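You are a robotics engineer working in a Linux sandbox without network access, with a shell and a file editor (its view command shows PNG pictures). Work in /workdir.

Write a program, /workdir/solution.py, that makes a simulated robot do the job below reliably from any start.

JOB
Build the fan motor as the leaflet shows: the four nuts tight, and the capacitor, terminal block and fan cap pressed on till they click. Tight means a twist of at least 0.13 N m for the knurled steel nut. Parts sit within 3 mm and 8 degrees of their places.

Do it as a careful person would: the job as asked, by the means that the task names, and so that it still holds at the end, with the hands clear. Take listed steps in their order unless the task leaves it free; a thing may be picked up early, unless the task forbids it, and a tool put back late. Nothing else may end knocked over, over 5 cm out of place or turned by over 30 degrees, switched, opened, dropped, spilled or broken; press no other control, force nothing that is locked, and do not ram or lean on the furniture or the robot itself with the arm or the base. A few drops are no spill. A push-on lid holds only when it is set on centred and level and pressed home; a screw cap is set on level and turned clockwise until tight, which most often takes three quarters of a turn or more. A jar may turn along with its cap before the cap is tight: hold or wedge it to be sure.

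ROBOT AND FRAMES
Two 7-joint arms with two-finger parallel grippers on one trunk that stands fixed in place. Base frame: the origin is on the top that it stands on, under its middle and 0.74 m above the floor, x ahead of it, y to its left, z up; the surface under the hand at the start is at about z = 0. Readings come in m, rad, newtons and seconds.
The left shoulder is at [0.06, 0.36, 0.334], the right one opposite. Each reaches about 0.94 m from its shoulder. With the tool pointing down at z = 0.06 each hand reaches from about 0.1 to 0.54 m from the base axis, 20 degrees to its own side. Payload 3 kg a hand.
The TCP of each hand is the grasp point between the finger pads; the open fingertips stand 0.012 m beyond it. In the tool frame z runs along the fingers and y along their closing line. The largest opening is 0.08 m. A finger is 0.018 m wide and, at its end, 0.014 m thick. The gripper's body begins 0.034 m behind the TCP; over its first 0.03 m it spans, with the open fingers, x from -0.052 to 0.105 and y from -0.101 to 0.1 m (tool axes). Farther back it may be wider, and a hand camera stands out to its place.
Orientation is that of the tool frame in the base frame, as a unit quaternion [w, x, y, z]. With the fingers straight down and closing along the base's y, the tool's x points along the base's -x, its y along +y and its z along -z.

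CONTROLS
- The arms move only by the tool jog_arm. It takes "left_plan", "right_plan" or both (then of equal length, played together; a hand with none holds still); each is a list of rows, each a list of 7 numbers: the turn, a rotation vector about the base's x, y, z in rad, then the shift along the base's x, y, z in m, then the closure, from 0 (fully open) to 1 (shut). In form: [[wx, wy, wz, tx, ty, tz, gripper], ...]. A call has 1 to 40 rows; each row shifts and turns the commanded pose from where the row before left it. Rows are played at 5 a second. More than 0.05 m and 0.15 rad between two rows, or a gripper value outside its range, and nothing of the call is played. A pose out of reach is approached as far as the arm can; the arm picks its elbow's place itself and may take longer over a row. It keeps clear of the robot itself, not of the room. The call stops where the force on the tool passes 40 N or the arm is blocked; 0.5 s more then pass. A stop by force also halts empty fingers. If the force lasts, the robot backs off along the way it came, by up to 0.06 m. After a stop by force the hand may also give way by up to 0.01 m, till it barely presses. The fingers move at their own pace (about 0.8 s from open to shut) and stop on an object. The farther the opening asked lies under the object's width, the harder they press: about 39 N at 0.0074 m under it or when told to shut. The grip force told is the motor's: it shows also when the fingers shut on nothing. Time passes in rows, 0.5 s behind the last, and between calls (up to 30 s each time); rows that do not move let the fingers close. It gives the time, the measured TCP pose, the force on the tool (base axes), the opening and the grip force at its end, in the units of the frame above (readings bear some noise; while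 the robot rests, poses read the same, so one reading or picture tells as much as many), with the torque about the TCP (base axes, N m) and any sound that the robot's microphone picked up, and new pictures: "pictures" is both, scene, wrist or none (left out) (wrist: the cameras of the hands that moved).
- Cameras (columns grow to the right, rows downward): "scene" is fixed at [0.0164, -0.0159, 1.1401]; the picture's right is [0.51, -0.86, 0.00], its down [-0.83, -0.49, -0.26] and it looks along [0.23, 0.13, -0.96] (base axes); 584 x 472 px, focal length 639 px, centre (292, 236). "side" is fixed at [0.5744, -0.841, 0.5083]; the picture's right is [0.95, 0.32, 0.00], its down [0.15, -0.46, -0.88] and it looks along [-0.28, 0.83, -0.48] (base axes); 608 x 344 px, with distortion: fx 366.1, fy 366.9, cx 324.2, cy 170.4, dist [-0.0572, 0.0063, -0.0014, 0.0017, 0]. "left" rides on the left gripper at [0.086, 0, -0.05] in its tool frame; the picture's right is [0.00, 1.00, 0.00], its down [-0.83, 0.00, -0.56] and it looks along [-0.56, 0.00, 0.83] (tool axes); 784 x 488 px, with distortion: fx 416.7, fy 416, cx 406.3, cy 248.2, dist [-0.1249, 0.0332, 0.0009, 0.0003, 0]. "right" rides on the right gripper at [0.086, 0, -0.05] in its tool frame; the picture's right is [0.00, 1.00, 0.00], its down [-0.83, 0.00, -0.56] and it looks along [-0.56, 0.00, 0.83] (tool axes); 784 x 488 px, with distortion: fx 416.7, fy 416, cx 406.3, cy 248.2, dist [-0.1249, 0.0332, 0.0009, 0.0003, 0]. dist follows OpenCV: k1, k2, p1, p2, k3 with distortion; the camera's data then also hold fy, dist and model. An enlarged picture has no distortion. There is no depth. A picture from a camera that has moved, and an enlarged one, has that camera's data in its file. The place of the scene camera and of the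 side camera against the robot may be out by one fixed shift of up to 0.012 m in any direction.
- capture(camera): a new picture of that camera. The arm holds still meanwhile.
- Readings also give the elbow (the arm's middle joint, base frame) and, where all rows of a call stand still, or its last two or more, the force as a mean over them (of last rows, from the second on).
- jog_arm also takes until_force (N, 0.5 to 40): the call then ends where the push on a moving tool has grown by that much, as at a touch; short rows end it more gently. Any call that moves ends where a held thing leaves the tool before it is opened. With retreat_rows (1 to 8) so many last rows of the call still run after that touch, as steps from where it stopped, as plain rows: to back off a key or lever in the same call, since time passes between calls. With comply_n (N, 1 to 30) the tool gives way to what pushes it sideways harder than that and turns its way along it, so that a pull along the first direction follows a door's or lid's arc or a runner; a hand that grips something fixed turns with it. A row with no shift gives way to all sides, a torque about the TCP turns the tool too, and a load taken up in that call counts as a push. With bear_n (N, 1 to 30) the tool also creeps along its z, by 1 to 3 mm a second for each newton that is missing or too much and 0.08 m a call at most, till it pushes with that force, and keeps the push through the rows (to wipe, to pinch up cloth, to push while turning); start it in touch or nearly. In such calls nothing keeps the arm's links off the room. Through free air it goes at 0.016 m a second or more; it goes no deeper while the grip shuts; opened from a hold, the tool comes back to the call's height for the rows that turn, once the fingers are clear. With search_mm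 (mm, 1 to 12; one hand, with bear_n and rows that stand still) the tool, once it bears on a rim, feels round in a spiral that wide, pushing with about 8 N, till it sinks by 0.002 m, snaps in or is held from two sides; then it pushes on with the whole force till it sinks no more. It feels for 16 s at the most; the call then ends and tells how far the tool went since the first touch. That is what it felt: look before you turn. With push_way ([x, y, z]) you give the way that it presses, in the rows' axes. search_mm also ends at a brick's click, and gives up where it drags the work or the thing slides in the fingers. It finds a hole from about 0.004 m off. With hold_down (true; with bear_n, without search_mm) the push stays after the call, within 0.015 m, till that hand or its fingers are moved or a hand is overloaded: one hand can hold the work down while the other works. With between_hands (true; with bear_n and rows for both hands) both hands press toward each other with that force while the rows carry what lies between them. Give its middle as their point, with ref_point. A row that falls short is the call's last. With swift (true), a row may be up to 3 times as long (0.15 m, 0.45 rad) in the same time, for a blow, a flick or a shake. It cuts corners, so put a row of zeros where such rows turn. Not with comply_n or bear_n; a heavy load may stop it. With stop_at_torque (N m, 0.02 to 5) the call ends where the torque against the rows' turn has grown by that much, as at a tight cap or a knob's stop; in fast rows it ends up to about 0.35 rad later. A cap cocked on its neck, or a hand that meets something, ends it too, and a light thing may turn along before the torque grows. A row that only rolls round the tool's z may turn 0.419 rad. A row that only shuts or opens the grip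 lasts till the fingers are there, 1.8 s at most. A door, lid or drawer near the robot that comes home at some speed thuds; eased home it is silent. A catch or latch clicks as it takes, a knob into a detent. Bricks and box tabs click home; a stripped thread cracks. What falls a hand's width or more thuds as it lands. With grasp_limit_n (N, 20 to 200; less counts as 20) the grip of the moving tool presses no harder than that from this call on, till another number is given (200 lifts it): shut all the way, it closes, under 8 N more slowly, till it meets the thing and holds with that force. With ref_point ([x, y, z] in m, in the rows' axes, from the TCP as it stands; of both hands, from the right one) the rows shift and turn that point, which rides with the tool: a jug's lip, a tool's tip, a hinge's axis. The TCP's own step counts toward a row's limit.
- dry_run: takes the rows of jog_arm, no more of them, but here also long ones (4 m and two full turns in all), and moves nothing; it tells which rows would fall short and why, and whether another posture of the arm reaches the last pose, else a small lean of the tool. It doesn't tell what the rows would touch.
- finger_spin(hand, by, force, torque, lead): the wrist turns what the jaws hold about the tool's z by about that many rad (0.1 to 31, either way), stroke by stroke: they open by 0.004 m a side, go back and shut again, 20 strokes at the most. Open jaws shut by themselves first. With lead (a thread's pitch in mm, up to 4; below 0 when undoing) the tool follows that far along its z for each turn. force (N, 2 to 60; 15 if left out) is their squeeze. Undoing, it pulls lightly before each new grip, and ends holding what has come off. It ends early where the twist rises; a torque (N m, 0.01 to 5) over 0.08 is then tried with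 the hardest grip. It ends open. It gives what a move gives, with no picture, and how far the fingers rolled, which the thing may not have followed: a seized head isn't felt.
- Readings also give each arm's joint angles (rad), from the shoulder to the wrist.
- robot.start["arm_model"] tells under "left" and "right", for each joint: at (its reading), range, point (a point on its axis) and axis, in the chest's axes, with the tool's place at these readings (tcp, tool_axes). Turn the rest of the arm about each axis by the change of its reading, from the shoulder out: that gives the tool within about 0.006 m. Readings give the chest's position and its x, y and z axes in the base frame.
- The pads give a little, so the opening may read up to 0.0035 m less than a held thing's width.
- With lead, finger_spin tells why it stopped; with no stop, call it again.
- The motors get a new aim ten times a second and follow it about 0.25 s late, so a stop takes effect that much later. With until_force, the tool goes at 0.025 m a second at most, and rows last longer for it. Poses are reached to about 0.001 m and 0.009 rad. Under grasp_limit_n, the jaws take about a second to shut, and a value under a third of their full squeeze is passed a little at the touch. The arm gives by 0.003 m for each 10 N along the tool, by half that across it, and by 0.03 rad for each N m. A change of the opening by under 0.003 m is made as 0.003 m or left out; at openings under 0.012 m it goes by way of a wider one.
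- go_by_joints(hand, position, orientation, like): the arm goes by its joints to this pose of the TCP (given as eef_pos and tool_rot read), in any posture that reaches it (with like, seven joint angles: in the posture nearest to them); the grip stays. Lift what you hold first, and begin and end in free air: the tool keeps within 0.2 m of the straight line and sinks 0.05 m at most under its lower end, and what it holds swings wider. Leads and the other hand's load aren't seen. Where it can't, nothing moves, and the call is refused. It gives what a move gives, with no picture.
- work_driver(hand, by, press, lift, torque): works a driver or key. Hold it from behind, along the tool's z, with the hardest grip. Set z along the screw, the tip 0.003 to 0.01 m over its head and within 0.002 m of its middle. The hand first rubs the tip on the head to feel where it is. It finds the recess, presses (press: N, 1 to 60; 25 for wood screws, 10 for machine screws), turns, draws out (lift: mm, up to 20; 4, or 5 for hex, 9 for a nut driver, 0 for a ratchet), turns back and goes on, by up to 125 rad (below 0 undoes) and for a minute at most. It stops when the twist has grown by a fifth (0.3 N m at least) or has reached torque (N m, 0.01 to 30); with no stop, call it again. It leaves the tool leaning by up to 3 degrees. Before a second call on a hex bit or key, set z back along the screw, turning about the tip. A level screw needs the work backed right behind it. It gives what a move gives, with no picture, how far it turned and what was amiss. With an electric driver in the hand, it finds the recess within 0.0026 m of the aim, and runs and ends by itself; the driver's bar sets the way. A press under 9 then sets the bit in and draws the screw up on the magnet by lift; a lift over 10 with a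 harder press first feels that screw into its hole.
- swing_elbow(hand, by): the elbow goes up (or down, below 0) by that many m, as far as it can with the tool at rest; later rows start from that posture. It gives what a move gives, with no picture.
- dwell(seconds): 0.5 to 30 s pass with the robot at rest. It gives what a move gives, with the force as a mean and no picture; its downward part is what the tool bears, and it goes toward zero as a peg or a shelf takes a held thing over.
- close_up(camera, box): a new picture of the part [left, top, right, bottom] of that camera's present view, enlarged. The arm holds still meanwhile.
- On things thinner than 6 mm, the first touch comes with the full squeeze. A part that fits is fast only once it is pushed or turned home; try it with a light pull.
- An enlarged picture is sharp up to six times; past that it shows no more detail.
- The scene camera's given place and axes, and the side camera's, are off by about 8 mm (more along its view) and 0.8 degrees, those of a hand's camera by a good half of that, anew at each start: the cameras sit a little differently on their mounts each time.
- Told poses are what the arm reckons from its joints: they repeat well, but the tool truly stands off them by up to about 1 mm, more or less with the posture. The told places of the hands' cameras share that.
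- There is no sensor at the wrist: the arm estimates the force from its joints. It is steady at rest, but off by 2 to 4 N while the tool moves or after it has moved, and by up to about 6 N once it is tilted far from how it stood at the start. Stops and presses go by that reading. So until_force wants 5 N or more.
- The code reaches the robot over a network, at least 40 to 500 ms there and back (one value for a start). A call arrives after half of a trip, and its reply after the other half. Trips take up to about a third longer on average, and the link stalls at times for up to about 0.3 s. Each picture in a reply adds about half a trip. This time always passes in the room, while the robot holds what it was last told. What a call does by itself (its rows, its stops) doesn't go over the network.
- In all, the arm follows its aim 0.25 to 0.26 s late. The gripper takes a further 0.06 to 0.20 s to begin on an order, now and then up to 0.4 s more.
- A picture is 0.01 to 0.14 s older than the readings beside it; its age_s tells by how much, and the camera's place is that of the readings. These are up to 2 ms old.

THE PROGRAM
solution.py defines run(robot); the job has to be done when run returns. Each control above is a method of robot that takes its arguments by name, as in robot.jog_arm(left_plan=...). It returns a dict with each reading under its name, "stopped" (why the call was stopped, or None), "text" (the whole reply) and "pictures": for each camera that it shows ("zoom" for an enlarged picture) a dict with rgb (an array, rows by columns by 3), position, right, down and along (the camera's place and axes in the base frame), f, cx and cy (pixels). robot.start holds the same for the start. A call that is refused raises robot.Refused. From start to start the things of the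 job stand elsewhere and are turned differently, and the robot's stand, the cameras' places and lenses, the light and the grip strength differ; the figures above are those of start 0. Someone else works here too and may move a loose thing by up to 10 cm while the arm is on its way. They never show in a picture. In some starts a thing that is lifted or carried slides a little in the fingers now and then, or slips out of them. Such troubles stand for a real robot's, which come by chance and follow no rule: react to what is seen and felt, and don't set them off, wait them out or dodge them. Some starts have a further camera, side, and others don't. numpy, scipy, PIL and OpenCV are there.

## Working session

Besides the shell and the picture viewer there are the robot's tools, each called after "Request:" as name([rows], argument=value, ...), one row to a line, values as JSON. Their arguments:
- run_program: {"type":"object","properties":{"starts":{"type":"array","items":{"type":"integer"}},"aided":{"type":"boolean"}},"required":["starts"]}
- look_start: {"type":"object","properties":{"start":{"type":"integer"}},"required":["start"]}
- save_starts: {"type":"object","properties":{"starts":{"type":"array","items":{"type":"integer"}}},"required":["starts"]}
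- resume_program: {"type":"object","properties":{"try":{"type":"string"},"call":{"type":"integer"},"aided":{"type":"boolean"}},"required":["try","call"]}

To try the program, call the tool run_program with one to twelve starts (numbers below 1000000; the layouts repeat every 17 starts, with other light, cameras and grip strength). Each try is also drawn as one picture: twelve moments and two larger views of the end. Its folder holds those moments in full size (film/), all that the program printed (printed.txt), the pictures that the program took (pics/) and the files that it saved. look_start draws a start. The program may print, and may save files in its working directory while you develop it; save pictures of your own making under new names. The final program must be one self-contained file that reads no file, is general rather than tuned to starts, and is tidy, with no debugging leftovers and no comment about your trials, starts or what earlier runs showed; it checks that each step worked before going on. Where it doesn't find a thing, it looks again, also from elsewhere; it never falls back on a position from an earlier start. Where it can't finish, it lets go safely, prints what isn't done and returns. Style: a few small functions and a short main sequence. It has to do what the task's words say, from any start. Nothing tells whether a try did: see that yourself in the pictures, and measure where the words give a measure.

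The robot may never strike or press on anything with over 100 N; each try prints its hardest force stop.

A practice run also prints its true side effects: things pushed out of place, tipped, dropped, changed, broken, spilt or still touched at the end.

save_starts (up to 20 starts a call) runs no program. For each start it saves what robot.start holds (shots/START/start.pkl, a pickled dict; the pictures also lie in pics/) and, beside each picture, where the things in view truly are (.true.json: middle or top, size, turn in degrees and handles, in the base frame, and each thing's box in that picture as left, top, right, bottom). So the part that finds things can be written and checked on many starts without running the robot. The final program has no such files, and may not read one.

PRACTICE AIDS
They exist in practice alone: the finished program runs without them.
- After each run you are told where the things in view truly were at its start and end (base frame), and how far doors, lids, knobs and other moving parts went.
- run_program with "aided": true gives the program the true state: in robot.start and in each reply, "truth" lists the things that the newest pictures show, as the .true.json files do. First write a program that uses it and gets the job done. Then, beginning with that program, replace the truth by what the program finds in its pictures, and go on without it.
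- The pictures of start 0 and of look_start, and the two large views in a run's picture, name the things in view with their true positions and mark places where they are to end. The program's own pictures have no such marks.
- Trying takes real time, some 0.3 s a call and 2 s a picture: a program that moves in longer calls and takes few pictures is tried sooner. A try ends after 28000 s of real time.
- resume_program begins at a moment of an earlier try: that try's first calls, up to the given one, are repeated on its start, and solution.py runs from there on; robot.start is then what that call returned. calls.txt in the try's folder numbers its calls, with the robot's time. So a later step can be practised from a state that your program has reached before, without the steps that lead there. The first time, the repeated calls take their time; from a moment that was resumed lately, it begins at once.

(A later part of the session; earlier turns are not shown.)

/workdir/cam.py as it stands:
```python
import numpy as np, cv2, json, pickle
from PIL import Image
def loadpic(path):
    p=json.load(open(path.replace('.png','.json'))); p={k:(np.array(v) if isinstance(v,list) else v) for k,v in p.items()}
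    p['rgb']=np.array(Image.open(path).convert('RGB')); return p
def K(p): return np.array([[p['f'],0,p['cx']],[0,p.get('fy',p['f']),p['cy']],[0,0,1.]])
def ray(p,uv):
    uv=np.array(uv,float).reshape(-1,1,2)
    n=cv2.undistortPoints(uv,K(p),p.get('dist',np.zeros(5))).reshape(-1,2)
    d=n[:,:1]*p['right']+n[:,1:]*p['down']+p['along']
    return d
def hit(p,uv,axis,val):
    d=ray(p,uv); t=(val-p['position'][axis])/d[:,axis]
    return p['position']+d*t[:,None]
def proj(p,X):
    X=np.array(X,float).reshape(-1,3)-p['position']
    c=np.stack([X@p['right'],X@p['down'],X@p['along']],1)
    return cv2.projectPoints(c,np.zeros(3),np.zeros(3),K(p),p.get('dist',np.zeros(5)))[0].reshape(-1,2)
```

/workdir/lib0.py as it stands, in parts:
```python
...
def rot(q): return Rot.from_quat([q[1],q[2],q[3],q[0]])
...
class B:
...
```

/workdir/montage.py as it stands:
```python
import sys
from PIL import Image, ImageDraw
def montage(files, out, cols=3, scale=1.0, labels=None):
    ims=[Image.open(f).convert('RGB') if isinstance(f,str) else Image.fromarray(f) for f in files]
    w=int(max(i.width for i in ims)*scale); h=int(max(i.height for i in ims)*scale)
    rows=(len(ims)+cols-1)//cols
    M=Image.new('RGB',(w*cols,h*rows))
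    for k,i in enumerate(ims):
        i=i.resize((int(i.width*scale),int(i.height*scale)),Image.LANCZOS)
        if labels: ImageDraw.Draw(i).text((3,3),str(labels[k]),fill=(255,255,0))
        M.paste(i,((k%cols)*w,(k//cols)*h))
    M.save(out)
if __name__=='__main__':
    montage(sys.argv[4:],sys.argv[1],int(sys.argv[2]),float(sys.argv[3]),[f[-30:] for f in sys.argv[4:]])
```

View /workdir/tmp/a.png

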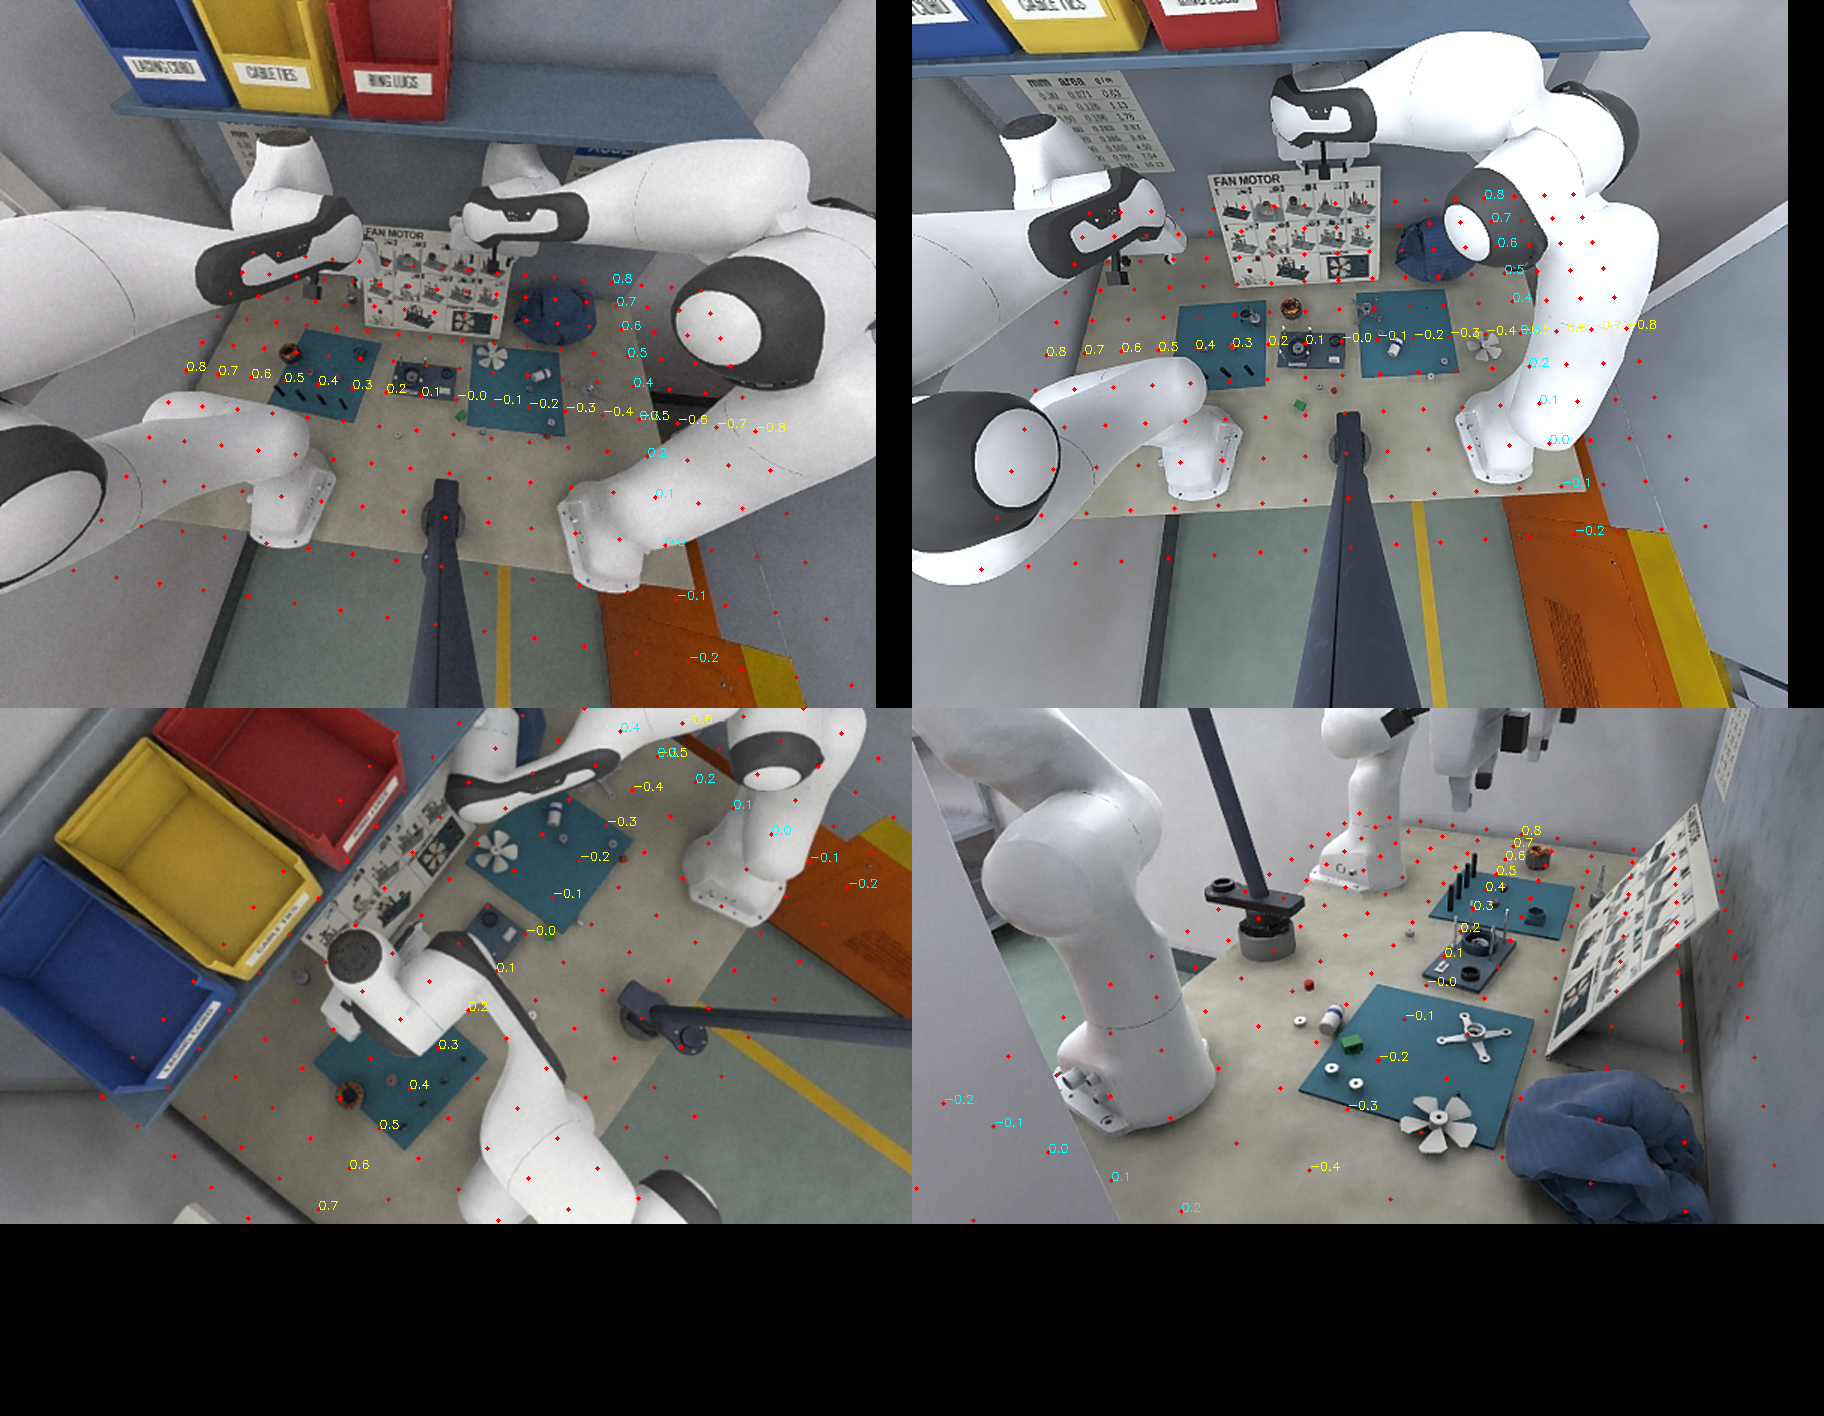

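```bash
cd /workdir; python3 - <<'E'
from cam import *
np.set_printoptions(precision=3,suppress=True,linewidth=160)
obs={3:((279,100),(0,0)),5:((252,150),(-.05,-.1)),11:((250,150),(-.05,0)),14:((240,150),(0,0)),8:((186,130),(0,-.1)),9:((75,170),(-.05,-.05)),10:((110,170),(0,-.05)),13:((143,170),(0,-.1)),2:((70,230),(0,0)),1:((80,170),(-.05,-.05))}
A=[];B=[]
for s,(uv,o) in obs.items():
    p=loadpic(f'shots/{s}/pics/000_side.png'); d=ray(p,uv)[0]; n=np.array([-d[1],d[0]]); n/=np.linalg.norm(n)
    A.append(n);B.append(n@(p['position'][:2]-o))
x=np.linalg.lstsq(A,B,rcond=None)[0]; print(x,np.array(A)@x-B)
# leaflet corners in wrist pictures
p=loadpic('shots/0/pics/000_right.png'); print(hit(p,[(305,117)],2,0.003))
p=loadpic('shots/0/pics/000_left.png'); print(hit(p,[(231,129),(647,305),(768,0),(270,297)],2,0.0))
# arm model
from scipy.spatial.transform import Rotation as Rot
m=pickle.load(open('shots/2/start.pkl','rb'))['arm_model']
def fk(m,q):
    R=np.eye(3);t=np.zeros(3);pts=[];ax=[]
    for a,P,u,qi in zip(m['at'],m['point'],m['axis'],q):
        P=np.array(P);u=np.array(u);pts.append(R@P+t);ax.append(R@u)
        r=Rot.from_rotvec(u*(qi-a)).as_matrix(); t=t+R@(P-r@P); R=R@r
    return np.array(pts+[R@m['tcp']+t])+[0,0,0.334],np.array(ax)
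for h in m: 
    P,a=fk(m[h],np.zeros(7)); print(h);print(np.c_[P[:7],a],P[7])
for s,idx in ((2,(8,9,10,13,14,19,20,21,22,23,24,25,26,27,28,29)),(7,(3,4,5,6,7,8,9,10,11,12,13,14))):
    d=pickle.load(open(f'runs/005_start{s}/log.pkl','rb'))['log']
    for i in idx:
        l=d[i];P,_=fk(m[l['hand']],l['j']); print(s,i,l['hand'],'elbow',P[3],'wrist',P[4],'tcp',P[7])
E
grep -n "" runs/005_start2/printed.txt | grep -c . ; cat runs/005_start2/calls.txt | awk '{printf "%s:%s:%s ", $1,$2,substr($4,1,3)}'
```

```text
[ 0.3   -0.618] [ 0.005 -0.005 -0.003 -0.001 -0.    -0.007  0.011  0.003 -0.009  0.006]
[[ 0.53  -0.11   0.003]]
[[0.521 0.302 0.   ]
 [0.722 0.724 0.   ]
 [0.415 0.724 0.   ]
 [0.707 0.302 0.   ]]
left
[[ 0.06   0.36   0.334  0.     0.    -1.   ]
 [ 0.06   0.36   0.334 -0.     1.     0.   ]
 [ 0.06   0.36   0.65  -0.    -0.    -1.   ]
 [ 0.143  0.36   0.65  -0.     1.    -0.   ]
 [ 0.06   0.36   1.034  0.    -0.    -1.   ]
 [ 0.06   0.36   1.034 -0.     1.    -0.   ]
 [-0.028  0.36   1.141  0.    -0.    -1.   ]] [-0.028  0.36   1.241]
right
[[ 0.06  -0.36   0.334  0.     0.     1.   ]
 [ 0.06  -0.36   0.334  0.     1.     0.   ]
 [ 0.06  -0.36   0.65   0.     0.     1.   ]
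 [ 0.143 -0.36   0.65   0.     1.     0.   ]
 [ 0.06  -0.36   1.034 -0.    -0.     1.   ]
 [ 0.06  -0.36   1.034  0.     1.     0.   ]
 [-0.028 -0.36   1.141 -0.    -0.     1.   ]] [-0.028 -0.36   1.241]
2 8 left elbow [0.092 0.328 0.657] wrist [0.31  0.108 0.417] tcp [0.36  0.099 0.197]
2 9 left elbow [0.084 0.551 0.598] wrist [0.248 0.266 0.383] tcp [0.292 0.16  0.189]
2 10 left elbow [0.246 0.385 0.602] wrist [0.463 0.144 0.381] tcp [0.403 0.089 0.171]
2 13 left elbow [-0.063  0.568  0.554] wrist [0.302 0.459 0.457] tcp [0.38  0.42  0.249]
2 14 left elbow [-0.235  0.356  0.473] wrist [0.111 0.54  0.47 ] tcp [0.212 0.515 0.271]
2 19 right elbow [-0.021 -0.513  0.611] wrist [ 0.104 -0.168  0.471] tcp [ 0.18  -0.098  0.27 ]
2 20 right elbow [ 0.156 -0.228  0.617] wrist [0.367 0.022 0.4  ] tcp [0.425 0.089 0.193]
2 21 right elbow [ 0.107 -0.242  0.635] wrist [0.242 0.01  0.366] tcp [0.323 0.092 0.173]
2 22 right elbow [ 0.134 -0.259  0.636] wrist [ 0.345 -0.025  0.401] tcp [0.404 0.04  0.194]
2 23 right elbow [ 0.125 -0.209  0.616] wrist [0.316 0.071 0.418] tcp [0.359 0.082 0.198]
2 24 right elbow [ 0.093 -0.325  0.657] wrist [ 0.234 -0.084  0.38 ] tcp [0.292 0.019 0.189]
2 25 right elbow [ 0.191 -0.174  0.569] wrist [0.457 0.049 0.385] tcp [0.403 0.091 0.171]
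2 26 right elbow [ 0.102 -0.258  0.641] wrist [0.252 0.014 0.401] tcp [0.295 0.09  0.194]
2 27 right elbow [ 0.117 -0.236  0.63 ] wrist [0.302 0.022 0.398] tcp [0.341 0.108 0.194]
2 28 right elbow [ 0.002 -0.481  0.632] wrist [ 0.302 -0.318  0.438] tcp [ 0.366 -0.269  0.228]
2 29 right elbow [-0.207 -0.322  0.519] wrist [ 0.133 -0.514  0.472] tcp [ 0.222 -0.497  0.266]
7 3 left elbow [0.143 0.313 0.646] wrist [0.454 0.135 0.487] tcp [0.405 0.101 0.27 ]
7 4 left elbow [0.013 0.395 0.655] wrist [0.197 0.09  0.49 ] tcp [0.257 0.095 0.273]
7 5 left elbow [0.172 0.232 0.613] wrist [ 0.368 -0.034  0.4  ] tcp [ 0.432 -0.097  0.194]
7 6 left elbow [0.123 0.244 0.633] wrist [ 0.251 -0.016  0.367] tcp [ 0.331 -0.097  0.173]
7 7 left elbow [0.15  0.263 0.633] wrist [0.354 0.02  0.402] tcp [ 0.409 -0.048  0.194]
7 8 left elbow [0.15  0.216 0.613] wrist [ 0.328 -0.074  0.418] tcp [ 0.366 -0.089  0.196]
7 9 left elbow [0.088 0.312 0.656] wrist [0.236 0.073 0.382] tcp [ 0.298 -0.027  0.19 ]
7 10 left elbow [0.224 0.197 0.565] wrist [ 0.469 -0.049  0.383] tcp [ 0.411 -0.097  0.171]
7 11 left elbow [0.114 0.258 0.64 ] wrist [ 0.259 -0.019  0.402] tcp [ 0.3   -0.097  0.195]
7 12 left elbow [0.137 0.239 0.627] wrist [ 0.313 -0.027  0.399] tcp [ 0.348 -0.117  0.195]
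7 13 left elbow [0.022 0.433 0.65 ] wrist [0.306 0.267 0.435] tcp [0.365 0.218 0.223]
7 14 left elbow [0.022 0.433 0.65 ] wrist [0.304 0.268 0.433] tcp [0.363 0.221 0.221]
64
1:1.0:jog 2:2.4:jog 3:3.5:jog 4:5.5:jog 5:5.6:clo 6:5.7:clo 7:7.3:jog 8:7.4:cap 9:10.4:jog 10:10.4:cap 11:15.7:jog 12:15.7:cap 13:18.3:jog 14:18.4:clo 15:20.0:jog 16:20.1:clo 17:22.3:jog 18:22.4:clo 19:24.4:jog 20:24.5:clo 21:26.8:jog 22:26.9:clo 23:29.4:jog 24:29.4:clo 25:31.4:jog 26:31.5:clo 27:33.5:jog 28:33.6:clo 29:36.8:jog 30:38.1:jog 31:38.2:clo 32:39.5:jog 33:43.9:jog 34:43.9:cap 35:47.5:jog 36:47.6:clo 37:47.7:clo 38:49.4:jog 39:49.4:cap 40:51.8:jog 41:51.9:cap 42:58.1:jog 43:58.2:cap 44:60.6:jog 45:60.6:clo 46:62.3:jog 47:62.3:clo 48:64.6:jog 49:64.6:clo 50:66.7:jog 51:66.7:clo 52:68.8:jog 53:68.8:clo 54:71.3:jog 55:71.3:clo 56:73.0:jog 57:73.0:clo 58:75.1:jog 59:75.1:clo 60:78.4:jog 61:80.5:jog 62:80.6:clo 63:83.0:jog 64:86.7:jog 65:86.8:cap 66:91.2:jog 
```

```bash
cd /workdir
python3 - <<'E'
from cam import *
np.set_printoptions(precision=1,suppress=True,linewidth=160)
d='runs/004_start6/pics/'
P={n:loadpic(d+f'{n:03d}_zoom.png') for n in (5,7,8,11,12)}
def tri(obs):
    A=np.zeros((3,3));b=np.zeros(3)
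    for n,uv in obs.items():
        r=ray(P[n],uv)[0]; r/=np.linalg.norm(r); M=np.eye(3)-np.outer(r,r); A+=M;b+=M@P[n]['position']
    X=np.linalg.solve(A,b); return np.array([-(X[1]-0.09),X[0]-0.29,X[2]])*1000
o=lambda u,v,k:(u-784*(k%2),v-488*(k//2))
for name,obs in {
 'lab1':{5:(445,72),7:o(1076,33,1),11:o(1316,522,3)},
 'lab2':{5:(611,73),7:o(1264,34,1),11:o(1407,660,3)},
 'lab3':{5:(606,102),7:o(1264,70,1),11:o(1374,678,3)},
 'lab4':{5:(445,101),7:o(1076,69,1),11:o(1279,540,3)},
 'stud':{5:(410,256),7:o(967,23,1),11:o(1243,760,3)},
 'stud2':{5:(712,257),7:o(1364,28,1),11:o(1414,956,3)},
 'stud3':{5:(405,463),7:o(966,420,1),11:o(922,896,3)},
 'seat':{5:(518,235),7:o(1168,232,1),11:o(1173,708,3)},
 'cup':{5:(525,248),7:o(1168,232,1),11:o(1177,733,3)},
 'ring':{5:(203,300),8:o(396,840,2),12:o(332,1305,4)},
 'pl1':{5:(136,116),8:o(349,538,2),12:o(515,1069,4)},
 'pl2':{5:(235,117),8:o(490,538,2),12:o(602,1195,4)},
 'pl3':{5:(239,167),8:o(490,619,2),12:o(541,1237,4)},
 'pl4':{5:(143,166),8:o(349,617,2),12:o(449,1114,4)},
 'k1':{5:(151,146),8:o(358,557,2),12:o(497,1126,4)},
 'k3':{5:(216,164),8:o(451,587,2),12:o(543,1219,4)},
 'corner':{5:(138,345),8:o(287,970,2),12:o(160,1245,4)},
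 }.items(): print(name,tri(obs))
p=P[7]
for nm,z,us in (('cup',0.027,(1022,1033,1041,1053,1284,1295,1303,1314)),('seat',0.02,(1106,1119,1122,1147,1190,1215,1218,1231))):
    X=hit(p,[(u-784,232) for u in us],2,z); print(nm,(X[:,1]-X[:,1].mean())*1000)
p=P[8];X=hit(p,[(u,840-488) for u in (314,319,332,465,478)],2,0.02); print((X[:,1]-X[[0,-1],1].mean())*1000)
E
python3 - <<'E'
import pickle
from montage import montage
d=pickle.load(open('runs/005_start9/log.pkl','rb'))['log']
montage([d[i]['pic']['rgb'] for i in (0,1,13,2,3,4,17,18,19)],'tmp/a.png',3,0.8)
E
```

```text
lab1 [-14.5 -50.8   8.5]
lab2 [-60.5 -50.6   7.9]
lab3 [-60.5 -41.9   8.6]
lab4 [-14.6 -42.    8.1]
stud [ -3.4 -36.5  76.8]
stud2 [-71.8 -35.9  76.3]
stud3 [-3.2 32.  75.6]
seat [-37.4  -1.6  15.8]
cup [-38.1  -1.8  23.4]
ring [60.1 21.4 17.9]
pl1 [ 73.2 -38.5  10.8]
pl2 [ 45.3 -38.2  10.4]
pl3 [ 45.3 -22.1  10.5]
pl4 [ 73.6 -22.6  10.3]
k1 [ 68.3 -32.7  18.1]
k3 [ 50.3 -27.5  17.9]
corner [87.  48.7  7.1]
cup [-32.9 -30.4 -28.6 -25.9  26.1  28.6  30.4  32.9]
seat [-14.5 -11.5 -10.8  -5.    5.   10.8  11.5  14.5]
[-15.7 -14.8 -12.3  13.2  15.7]
```

View /workdir/tmp/a.png

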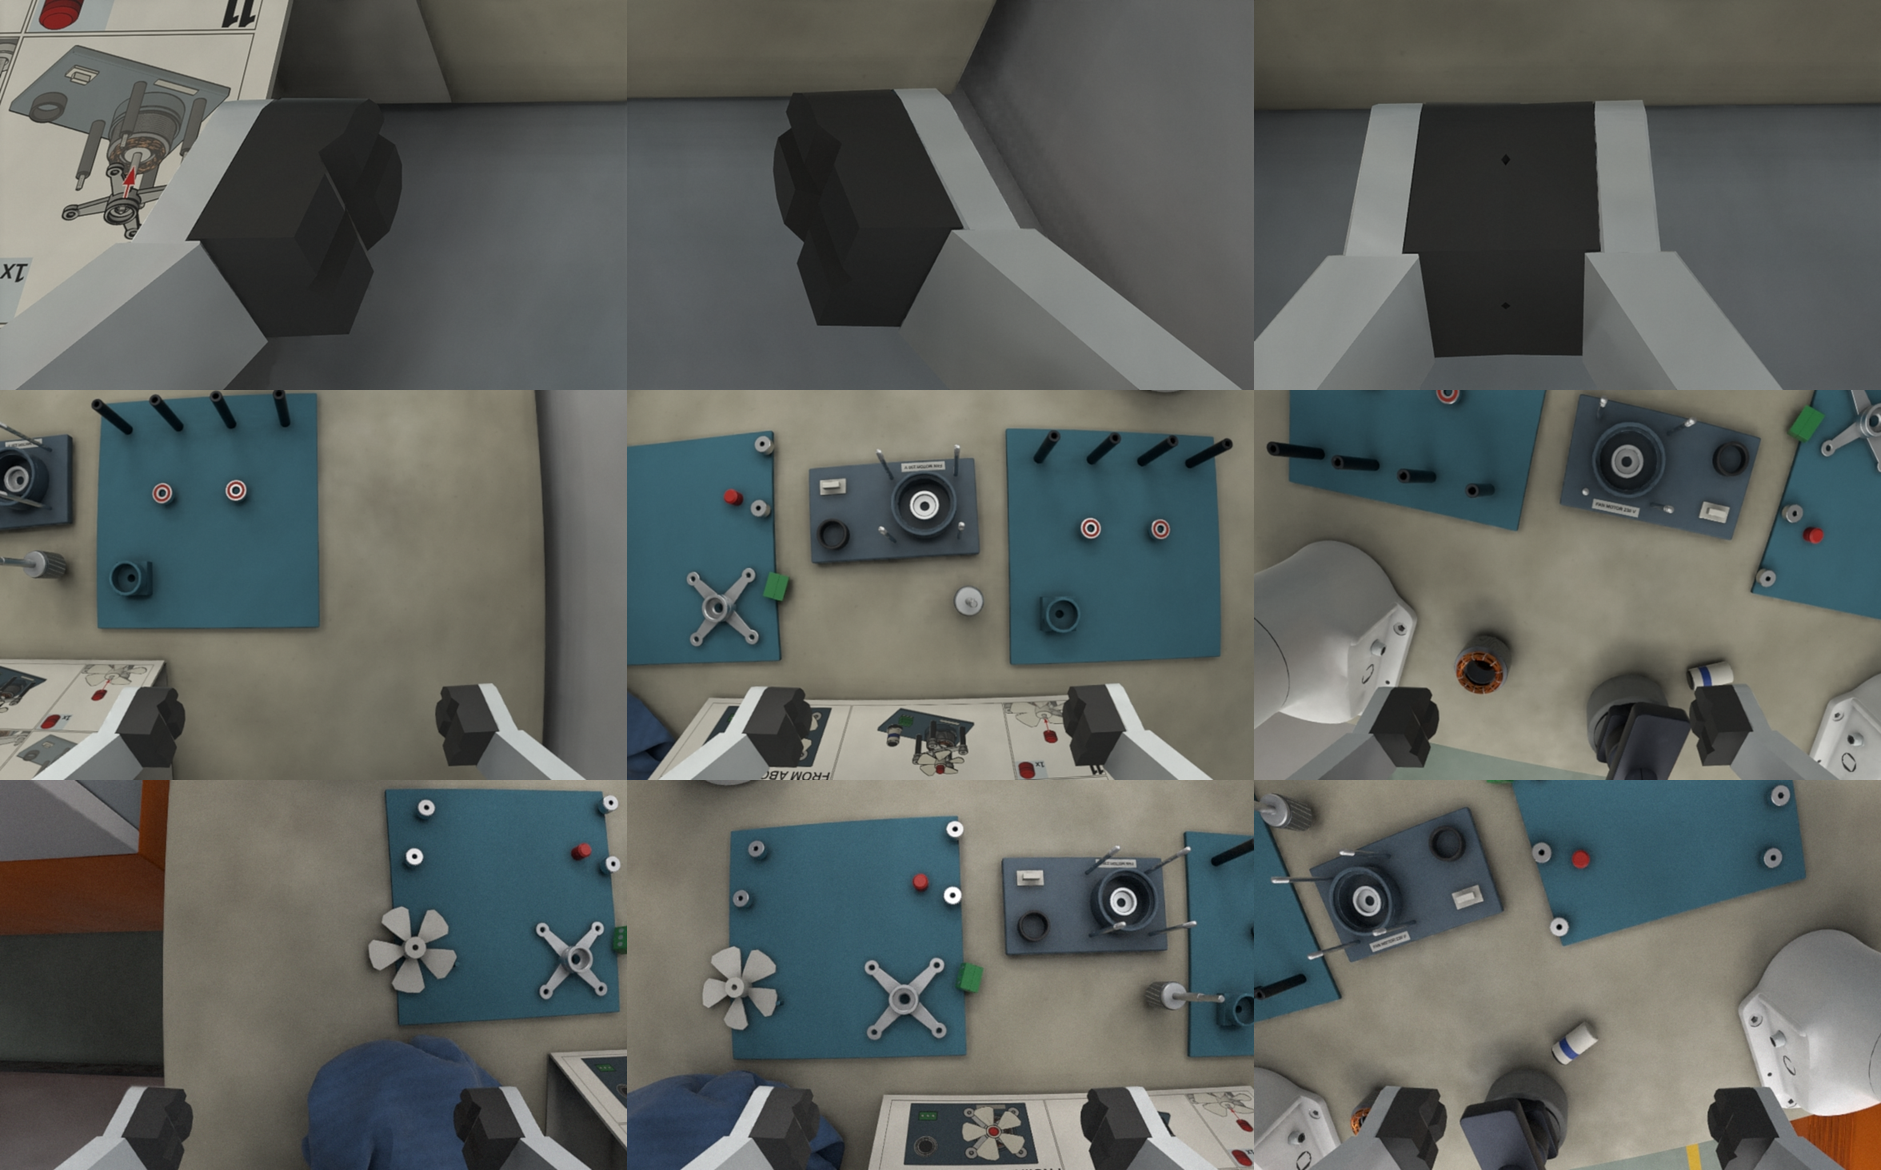

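```bash
cd /workdir; python3 - <<'E'
import pickle,numpy as np
from lib0 import *
np.set_printoptions(precision=2,suppress=True,linewidth=160)
for s in (9,2):
  d=pickle.load(open(f'runs/005_start{s}/log.pkl','rb'))['log']
  for l in d[:13:1]+d[15:21]:
    R=rot(l['q']);p=l['pic']; C=np.c_[p['right'],p['down'],p['along']]
    M=R.inv().as_matrix()@C; M0=np.array([[0,1,0],[-0.827,0,-0.562],[-0.562,0,0.827]]).T
    print(s,l['hand'][0],l['tag'],R.inv().apply(p['position']-l['p'])*1000,Rot.from_matrix(M@M0.T).as_rotvec()*1000,p['f'],p['rgb'].shape,l['gap'])
E
```

```text
9 l finger [ 86.6   0.3 -49.8] [ 0.58  1.28 -0.53] 1118.8 (488, 784, 3) 0.0801
9 l finger [ 86.6   0.4 -49.8] [ 0.37  1.28 -0.55] 1121.8 (488, 784, 3) 0.0801
9 l survey [ 85.71   0.61 -49.53] [1.41 2.75 0.73] 416.7 (488, 784, 3) 0.0801
9 l survey [ 85.69   0.66 -50.03] [2.1  2.45 0.37] 416.7 (488, 784, 3) 0.0801
9 l survey [ 85.86  -0.53 -49.47] [-0.04 -3.72 -3.21] 416.7 (488, 784, 3) 0.0801
9 l base [ 85.91  -0.68 -49.51] [-3.09 -0.72 -1.11] 845.2 (488, 784, 3) 0.0801
9 l base [ 85.8   -0.64 -49.41] [-1.07 -4.48  0.78] 747.9 (488, 784, 3) 0.0801
9 l base [ 86.48  -0.32 -49.99] [ 0.02 -1.52  0.4 ] 845.9 (488, 784, 3) 0.0801
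9 l base [ 86.39  -0.58 -49.84] [ 1.03 -3.25 -1.58] 815.8 (488, 784, 3) 0.0801
9 l base [ 86.43   0.3  -49.85] [ 2.72 -0.27  1.6 ] 881.5 (488, 784, 3) 0.0801
9 l base [ 85.95   0.78 -49.47] [1.89 0.96 2.4 ] 751.0 (488, 784, 3) 0.0801
9 l base [ 86.4    0.4  -49.65] [0.14 2.76 2.21] 845.9 (488, 784, 3) 0.0801
9 l base [ 85.81   0.74 -49.82] [ 1.34  2.21 -1.22] 815.2 (488, 784, 3) 0.0801
9 r finger [ 86.    0.1 -50.5] [2.01 2.   0.02] 1118.8 (488, 784, 3) 0.0801
9 r finger [ 86.    0.1 -50.5] [2.05 2.   0.1 ] 1121.8 (488, 784, 3) 0.0801
9 r survey [ 85.76   0.28 -50.44] [2.02 1.86 0.79] 416.7 (488, 784, 3) 0.0801
9 r survey [ 85.86  -0.56 -50.27] [-0.49  0.45  0.81] 416.7 (488, 784, 3) 0.0801
9 r survey [ 86.1    0.09 -50.1 ] [-2.33 -2.84  1.98] 416.7 (488, 784, 3) 0.0801
9 r base [ 85.9   -0.17 -50.35] [ 1.39  0.05 -0.15] 845.2 (488, 784, 3) 0.0801
2 l finger [ 85.8  -0.4 -49.8] [ 0.98 -0.89  1.61] 1118.8 (488, 784, 3) 0.0799
2 l finger [ 85.8  -0.5 -49.8] [ 0.77 -0.78  1.59] 1121.8 (488, 784, 3) 0.0799
2 l survey [ 85.26  -0.52 -49.59] [ 1.6  -2.05  2.09] 416.7 (488, 784, 3) 0.0799
2 l survey [ 85.24  -0.36 -50.07] [ 0.57 -0.58  1.59] 416.7 (488, 784, 3) 0.0799
2 l survey [ 86.38   0.13 -49.35] [-1.34 -0.43 -1.78] 416.7 (488, 784, 3) 0.0799
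2 l base [ 86.7    0.37 -49.55] [-0.65  1.27  0.42] 849.2 (488, 784, 3) 0.0799
2 l base [ 85.88   0.67 -49.24] [-1.33 -2.28  1.43] 751.3 (488, 784, 3) 0.0799
2 l base [ 85.96   0.38 -49.32] [-0.95  0.48  0.95] 845.9 (488, 784, 3) 0.0799
2 l base [ 85.81   0.49 -49.78] [-1.61 -1.51  2.19] 818.6 (488, 784, 3) 0.0799
2 l base [ 86.27   0.15 -49.26] [ 0.93 -2.89  1.66] 877.5 (488, 784, 3) 0.0799
2 l base [ 85.63  -0.43 -49.93] [ 0.   -1.34  1.44] 751.3 (488, 784, 3) 0.0799
2 l base [ 85.9   -0.7  -49.67] [0.52 0.39 0.65] 845.9 (488, 784, 3) 0.0799
2 l base [ 86.    -0.64 -49.12] [ 1.71 -0.22  2.26] 818.6 (488, 784, 3) 0.0799
2 r finger [ 86.31  -0.01 -49.82] [ 0.64 -0.32  2.5 ] 1118.8 (488, 784, 3) 0.0799
2 r finger [ 86.31  -0.01 -49.82] [ 0.52 -0.43  2.51] 1121.8 (488, 784, 3) 0.0799
2 r survey [ 86.04  -0.27 -50.09] [ 0.37 -0.11  1.37] 416.7 (488, 784, 3) 0.0799
2 r survey [ 86.25   0.15 -50.14] [ 1.65 -1.86  1.19] 416.7 (488, 784, 3) 0.0799
2 r survey [ 86.14  -0.05 -50.06] [-0.1  -0.68  1.15] 416.7 (488, 784, 3) 0.0799
2 r base [ 86.2    0.2  -50.17] [-1.16  1.48  1.1 ] 845.5 (488, 784, 3) 0.0799
```

```bash
cd /workdir; cat > ef.py <<'E'
import numpy as np, cv2, pickle
from scipy.spatial.transform import Rotation as Rot
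from scipy.optimize import least_squares
np.set_printoptions(precision=2,suppress=True,linewidth=170)
def T(p=(0,0,0),w=(0,0,0)):
    M=np.eye(4); M[:3,:3]=Rot.from_rotvec(w).as_matrix(); M[:3,3]=p; return M
def V(x): return T(x[:3],x[3:6])
def unV(M): return np.r_[M[:3,3],Rot.from_matrix(M[:3,:3]).as_rotvec()]
inv=np.linalg.inv
def camT(p):
    M=np.eye(4); M[:3,:3]=Rot.from_matrix(np.c_[p['right'],p['down'],p['along']]).as_matrix(); M[:3,3]=np.array(p['position'])*1000; return M
def toolT(l):
    q=l['q'];M=np.eye(4); M[:3,:3]=Rot.from_quat([q[1],q[2],q[3],q[0]]).as_matrix(); M[:3,3]=l['p']*1000; return M
def circle(r,z,c=(0,0),n=48):
    a=(np.arange(n)+.5)*2*np.pi/n
    return np.c_[c[0]+r*np.cos(a),c[1]+r*np.sin(a),np.full(n,z),-np.sin(a),np.cos(a),np.zeros(n)]
def line(a,b,n=10):
    a=np.array(a,float);b=np.array(b,float);t=np.linspace(0.12,0.88,n)[:,None]
    return np.c_[a+(b-a)*t,np.tile((b-a)/np.linalg.norm(b-a),(n,1))]
def rect(x0,x1,y0,y1,z,n=10):
    c=[(x0,y0,z),(x1,y0,z),(x1,y1,z),(x0,y1,z)]
    return np.vstack([line(c[i],c[(i+1)%4],n) for i in range(4)])
def pj(p,M,X):
    c=X@M[:3,:3].T+M[:3,3]; return c[:,:2]/c[:,2:]*p['f']+[p['cx'],p['cy']]
def pjn(p,M,E):
    u=pj(p,M,E[:,:3]); t=pj(p,M,E[:,:3]+0.1*E[:,3:6])-u; t/=np.linalg.norm(t,axis=1)[:,None]+1e-9
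    return u,np.c_[t[:,1],-t[:,0]]
def prep(p):
    if 'im' not in p: p['im']=cv2.GaussianBlur(p['rgb'].astype(np.float32),(0,0),0.7)
    return p['im']
def search(p,u,n,reach):
    im=prep(p); s=np.arange(-np.ceil(reach),np.ceil(reach)+.01,0.5); t=np.c_[-n[:,1],n[:,0]]
    pr=0
    for k in (-1.5,0,1.5):
        q=(u[:,None]+k*t[:,None]+s[None,:,None]*n[:,None]).astype(np.float32)
        pr=pr+cv2.remap(im,q[...,0],q[...,1],cv2.INTER_CUBIC,borderMode=cv2.BORDER_REPLICATE)/3
    g=np.linalg.norm(pr[:,2:]-pr[:,:-2],axis=2); s=s[1:-1]
    pk=(g[:,1:-1]>=g[:,2:])&(g[:,1:-1]>g[:,:-2])
    sc=pk*np.sqrt(g[:,1:-1])*np.exp(-0.5*(s[1:-1]/(reach*0.6))**2); i=sc.argmax(1)+1; k=np.arange(len(u))
    a,b,c=g[k,i-1],g[k,i],g[k,i+1]; off=s[i]+0.25*(a-c)/np.minimum(a-2*b+c,-1e-6)
    h,w=im.shape[:2]
    ok=(sc.max(1)>0)&(u[:,0]>3)&(u[:,0]<w-4)&(u[:,1]>3)&(u[:,1]<h-4)
    return u+n*np.where(ok,off,0)[:,None],ok*np.clip((b-2)/8,0,1)
def draw(p,M,E,s=1,col=(255,255,0)):
    im=cv2.resize(p['rgb'],None,fx=s,fy=s,interpolation=cv2.INTER_CUBIC) if s!=1 else p['rgb'].copy()
    for u in (pj(p,M,E[:,:3])+0.5)*s-0.5:
        if abs(u).max()<5000: cv2.circle(im,tuple((u*16).astype(int)),12,col,-1,cv2.LINE_AA,4)
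    return im
def fitpose(p,M,E,reaches=(12,8,5,3,2,2)):
    for r in reaches:
        u,n=pjn(p,M,E); tg,w=search(p,u,n,r)
        f=lambda x:((pj(p,M@V(x*[1,1,1,.01,.01,.01]),E[:,:3])-tg)*n).sum(1)*w
        x=least_squares(f,np.zeros(6),loss='cauchy',f_scale=r/5).x; M=M@V(x*[1,1,1,.01,.01,.01])
    return M,f(x),w
E
cat > ba.py <<'E'
from ef import *
from montage import montage
G=dict(lx0=-59,lx1=-13,ly0=-48.8,ly1=-40.2,lz=8.3,px0=46.5,px1=74.5,py0=-36.3,py1=-20.3,pz=10.3,ax=-36,ay=0,s0=14.5,s1=11.5,sz=16,h=5,hz=13,c0=33,c1=30.4,cz=24,rx=61.5,ry=23.2,r0=15.3,r1=12.8,rz=18,X=89.5,Y=51.5,Z=7.5,kx0=51.7,kx1=69.7,ky0=-30.9,ky1=-25.7,kz=18)
def model(g):
    c=(g['ax'],g['ay'])
    return np.vstack([rect(g['lx0'],g['lx1'],g['ly0'],g['ly1'],g['lz']),rect(g['px0'],g['px1'],g['py0'],g['py1'],g['pz']),circle(g['s0'],g['sz'],c),circle(g['s1'],g['sz'],c),circle(g['h'],g['hz'],c,24),circle(g['c0'],g['cz'],c),circle(g['c1'],g['cz'],c),circle(g['r0'],g['rz'],(g['rx'],g['ry']),24),circle(g['r1'],g['rz'],(g['rx'],g['ry']),24),rect(-g['X'],g['X'],-g['Y'],g['Y'],g['Z'],16),rect(g['kx0'],g['kx1'],g['ky0'],g['ky1'],g['kz'],5)])
def load():
  views=[]
  for s in (2,7,9):
    d=pickle.load(open(f'runs/005_start{s}/log.pkl','rb')); t=d['truth'][0]
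    B=T([t['centre'][0]*1000,t['centre'][1]*1000,0],[0,0,np.radians(t['yaw'])])
    for l in d['log']:
        if l['tag']=='base': l['s']=s; l['B']=B; views.append(l)
  return views
if __name__=='__main__':
  views=load(); E=model(G)
  for l in views:
    p=l['pic']; M=inv(camT(p))@l['B']; u,n=pjn(p,M,E); im=prep(p)
    gx=cv2.Sobel(im,cv2.CV_32F,1,0).mean(2);gy=cv2.Sobel(im,cv2.CV_32F,0,1).mean(2); best=None
    for dx in range(-32,33,2):
      for dy in range(-32,33,2):
        q=np.clip(np.round(u+[dx,dy]).astype(int),0,[783,487]); sc=np.sqrt(abs(gx[q[:,1],q[:,0]]*n[:,0]+gy[q[:,1],q[:,0]]*n[:,1])).sum()
        if best is None or sc>best[0]: best=(sc,dx,dy)
    M=T([best[1]*M[2,3]/p['f'],best[2]*M[2,3]/p['f'],0])@M
    l['M'],r,w=fitpose(p,M,E); print(l['s'],l['hand'],best[1:],np.median(abs(r[w>.5])),(abs(r[w>.5])<1).mean())
  montage([draw(l['pic'],l['M'],E) for l in views[32:38]],'tmp/a.png',2)
  pickle.dump([l['M'] for l in views],open('tmp/M.pkl','wb'))
E
python3 ba.py | awk '{printf "%s %s %s%s %.2f %.2f | ",$1,$2,$3,$4,$5,$6}'
```

```text
2 left (0,8) 0.29 0.89 | 2 left (0,4) 0.46 0.86 | 2 left (0,14) 0.42 0.87 | 2 left (-4,2) 0.37 0.85 | 2 left (-6,12) 0.46 0.91 | 2 left (-6,4) 0.41 0.89 | 2 left (-2,6) 0.40 0.84 | 2 left (-2,6) 0.38 0.77 | 2 right (8,4) 0.34 0.92 | 2 right (10,-6) 0.39 0.89 | 2 right (4,4) 0.42 0.88 | 2 right (6,-2) 0.39 0.94 | 2 right (2,0) 0.36 0.91 | 2 right (2,-4) 0.38 0.90 | 2 right (2,2) 0.28 0.91 | 2 right (2,2) 0.46 0.92 | 7 left (-4,-16) 0.44 0.82 | 7 left (-4,-20) 0.37 0.92 | 7 left (-4,-14) 0.37 0.83 | 7 left (-4,-14) 0.43 0.90 | 7 left (-8,-12) 0.41 0.82 | 7 left (-8,-18) 0.35 0.88 | 7 left (-10,-14) 0.32 0.85 | 7 left (-8,-16) 0.34 0.89 | 7 right (16,10) 0.35 0.87 | 7 right (14,0) 0.34 0.93 | 7 right (14,6) 0.31 0.93 | 7 right (10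,6) 0.38 0.92 | 7 right (10,10) 0.39 0.89 | 7 right (6,4) 0.37 0.90 | 7 right (6,10) 0.27 0.90 | 7 right (10,14) 0.42 0.88 | 9 left (-18,-4) 0.33 0.92 | 9 left (-18,-6) 0.37 0.88 | 9 left (-22,2) 0.39 0.89 | 9 left (-24,-4) 0.41 0.90 | 9 left (-22,4) 0.45 0.87 | 9 left (-20,-12) 0.37 0.89 | 9 left (-22,-6) 0.48 0.89 | 9 left (-20,-8) 0.38 0.90 | 9 right (0,12) 0.41 0.88 | 9 right (2,6) 0.34 0.91 | 9 right (2,10) 0.41 0.78 | 9 right (2,6) 0.34 0.86 | 9 right (-4,10) 0.40 0.84 | 9 right (-6,0) 0.37 0.86 | 9 right (-4,6) 0.46 0.85 | 9 right (-4,6) 0.44 0.85 | 
```

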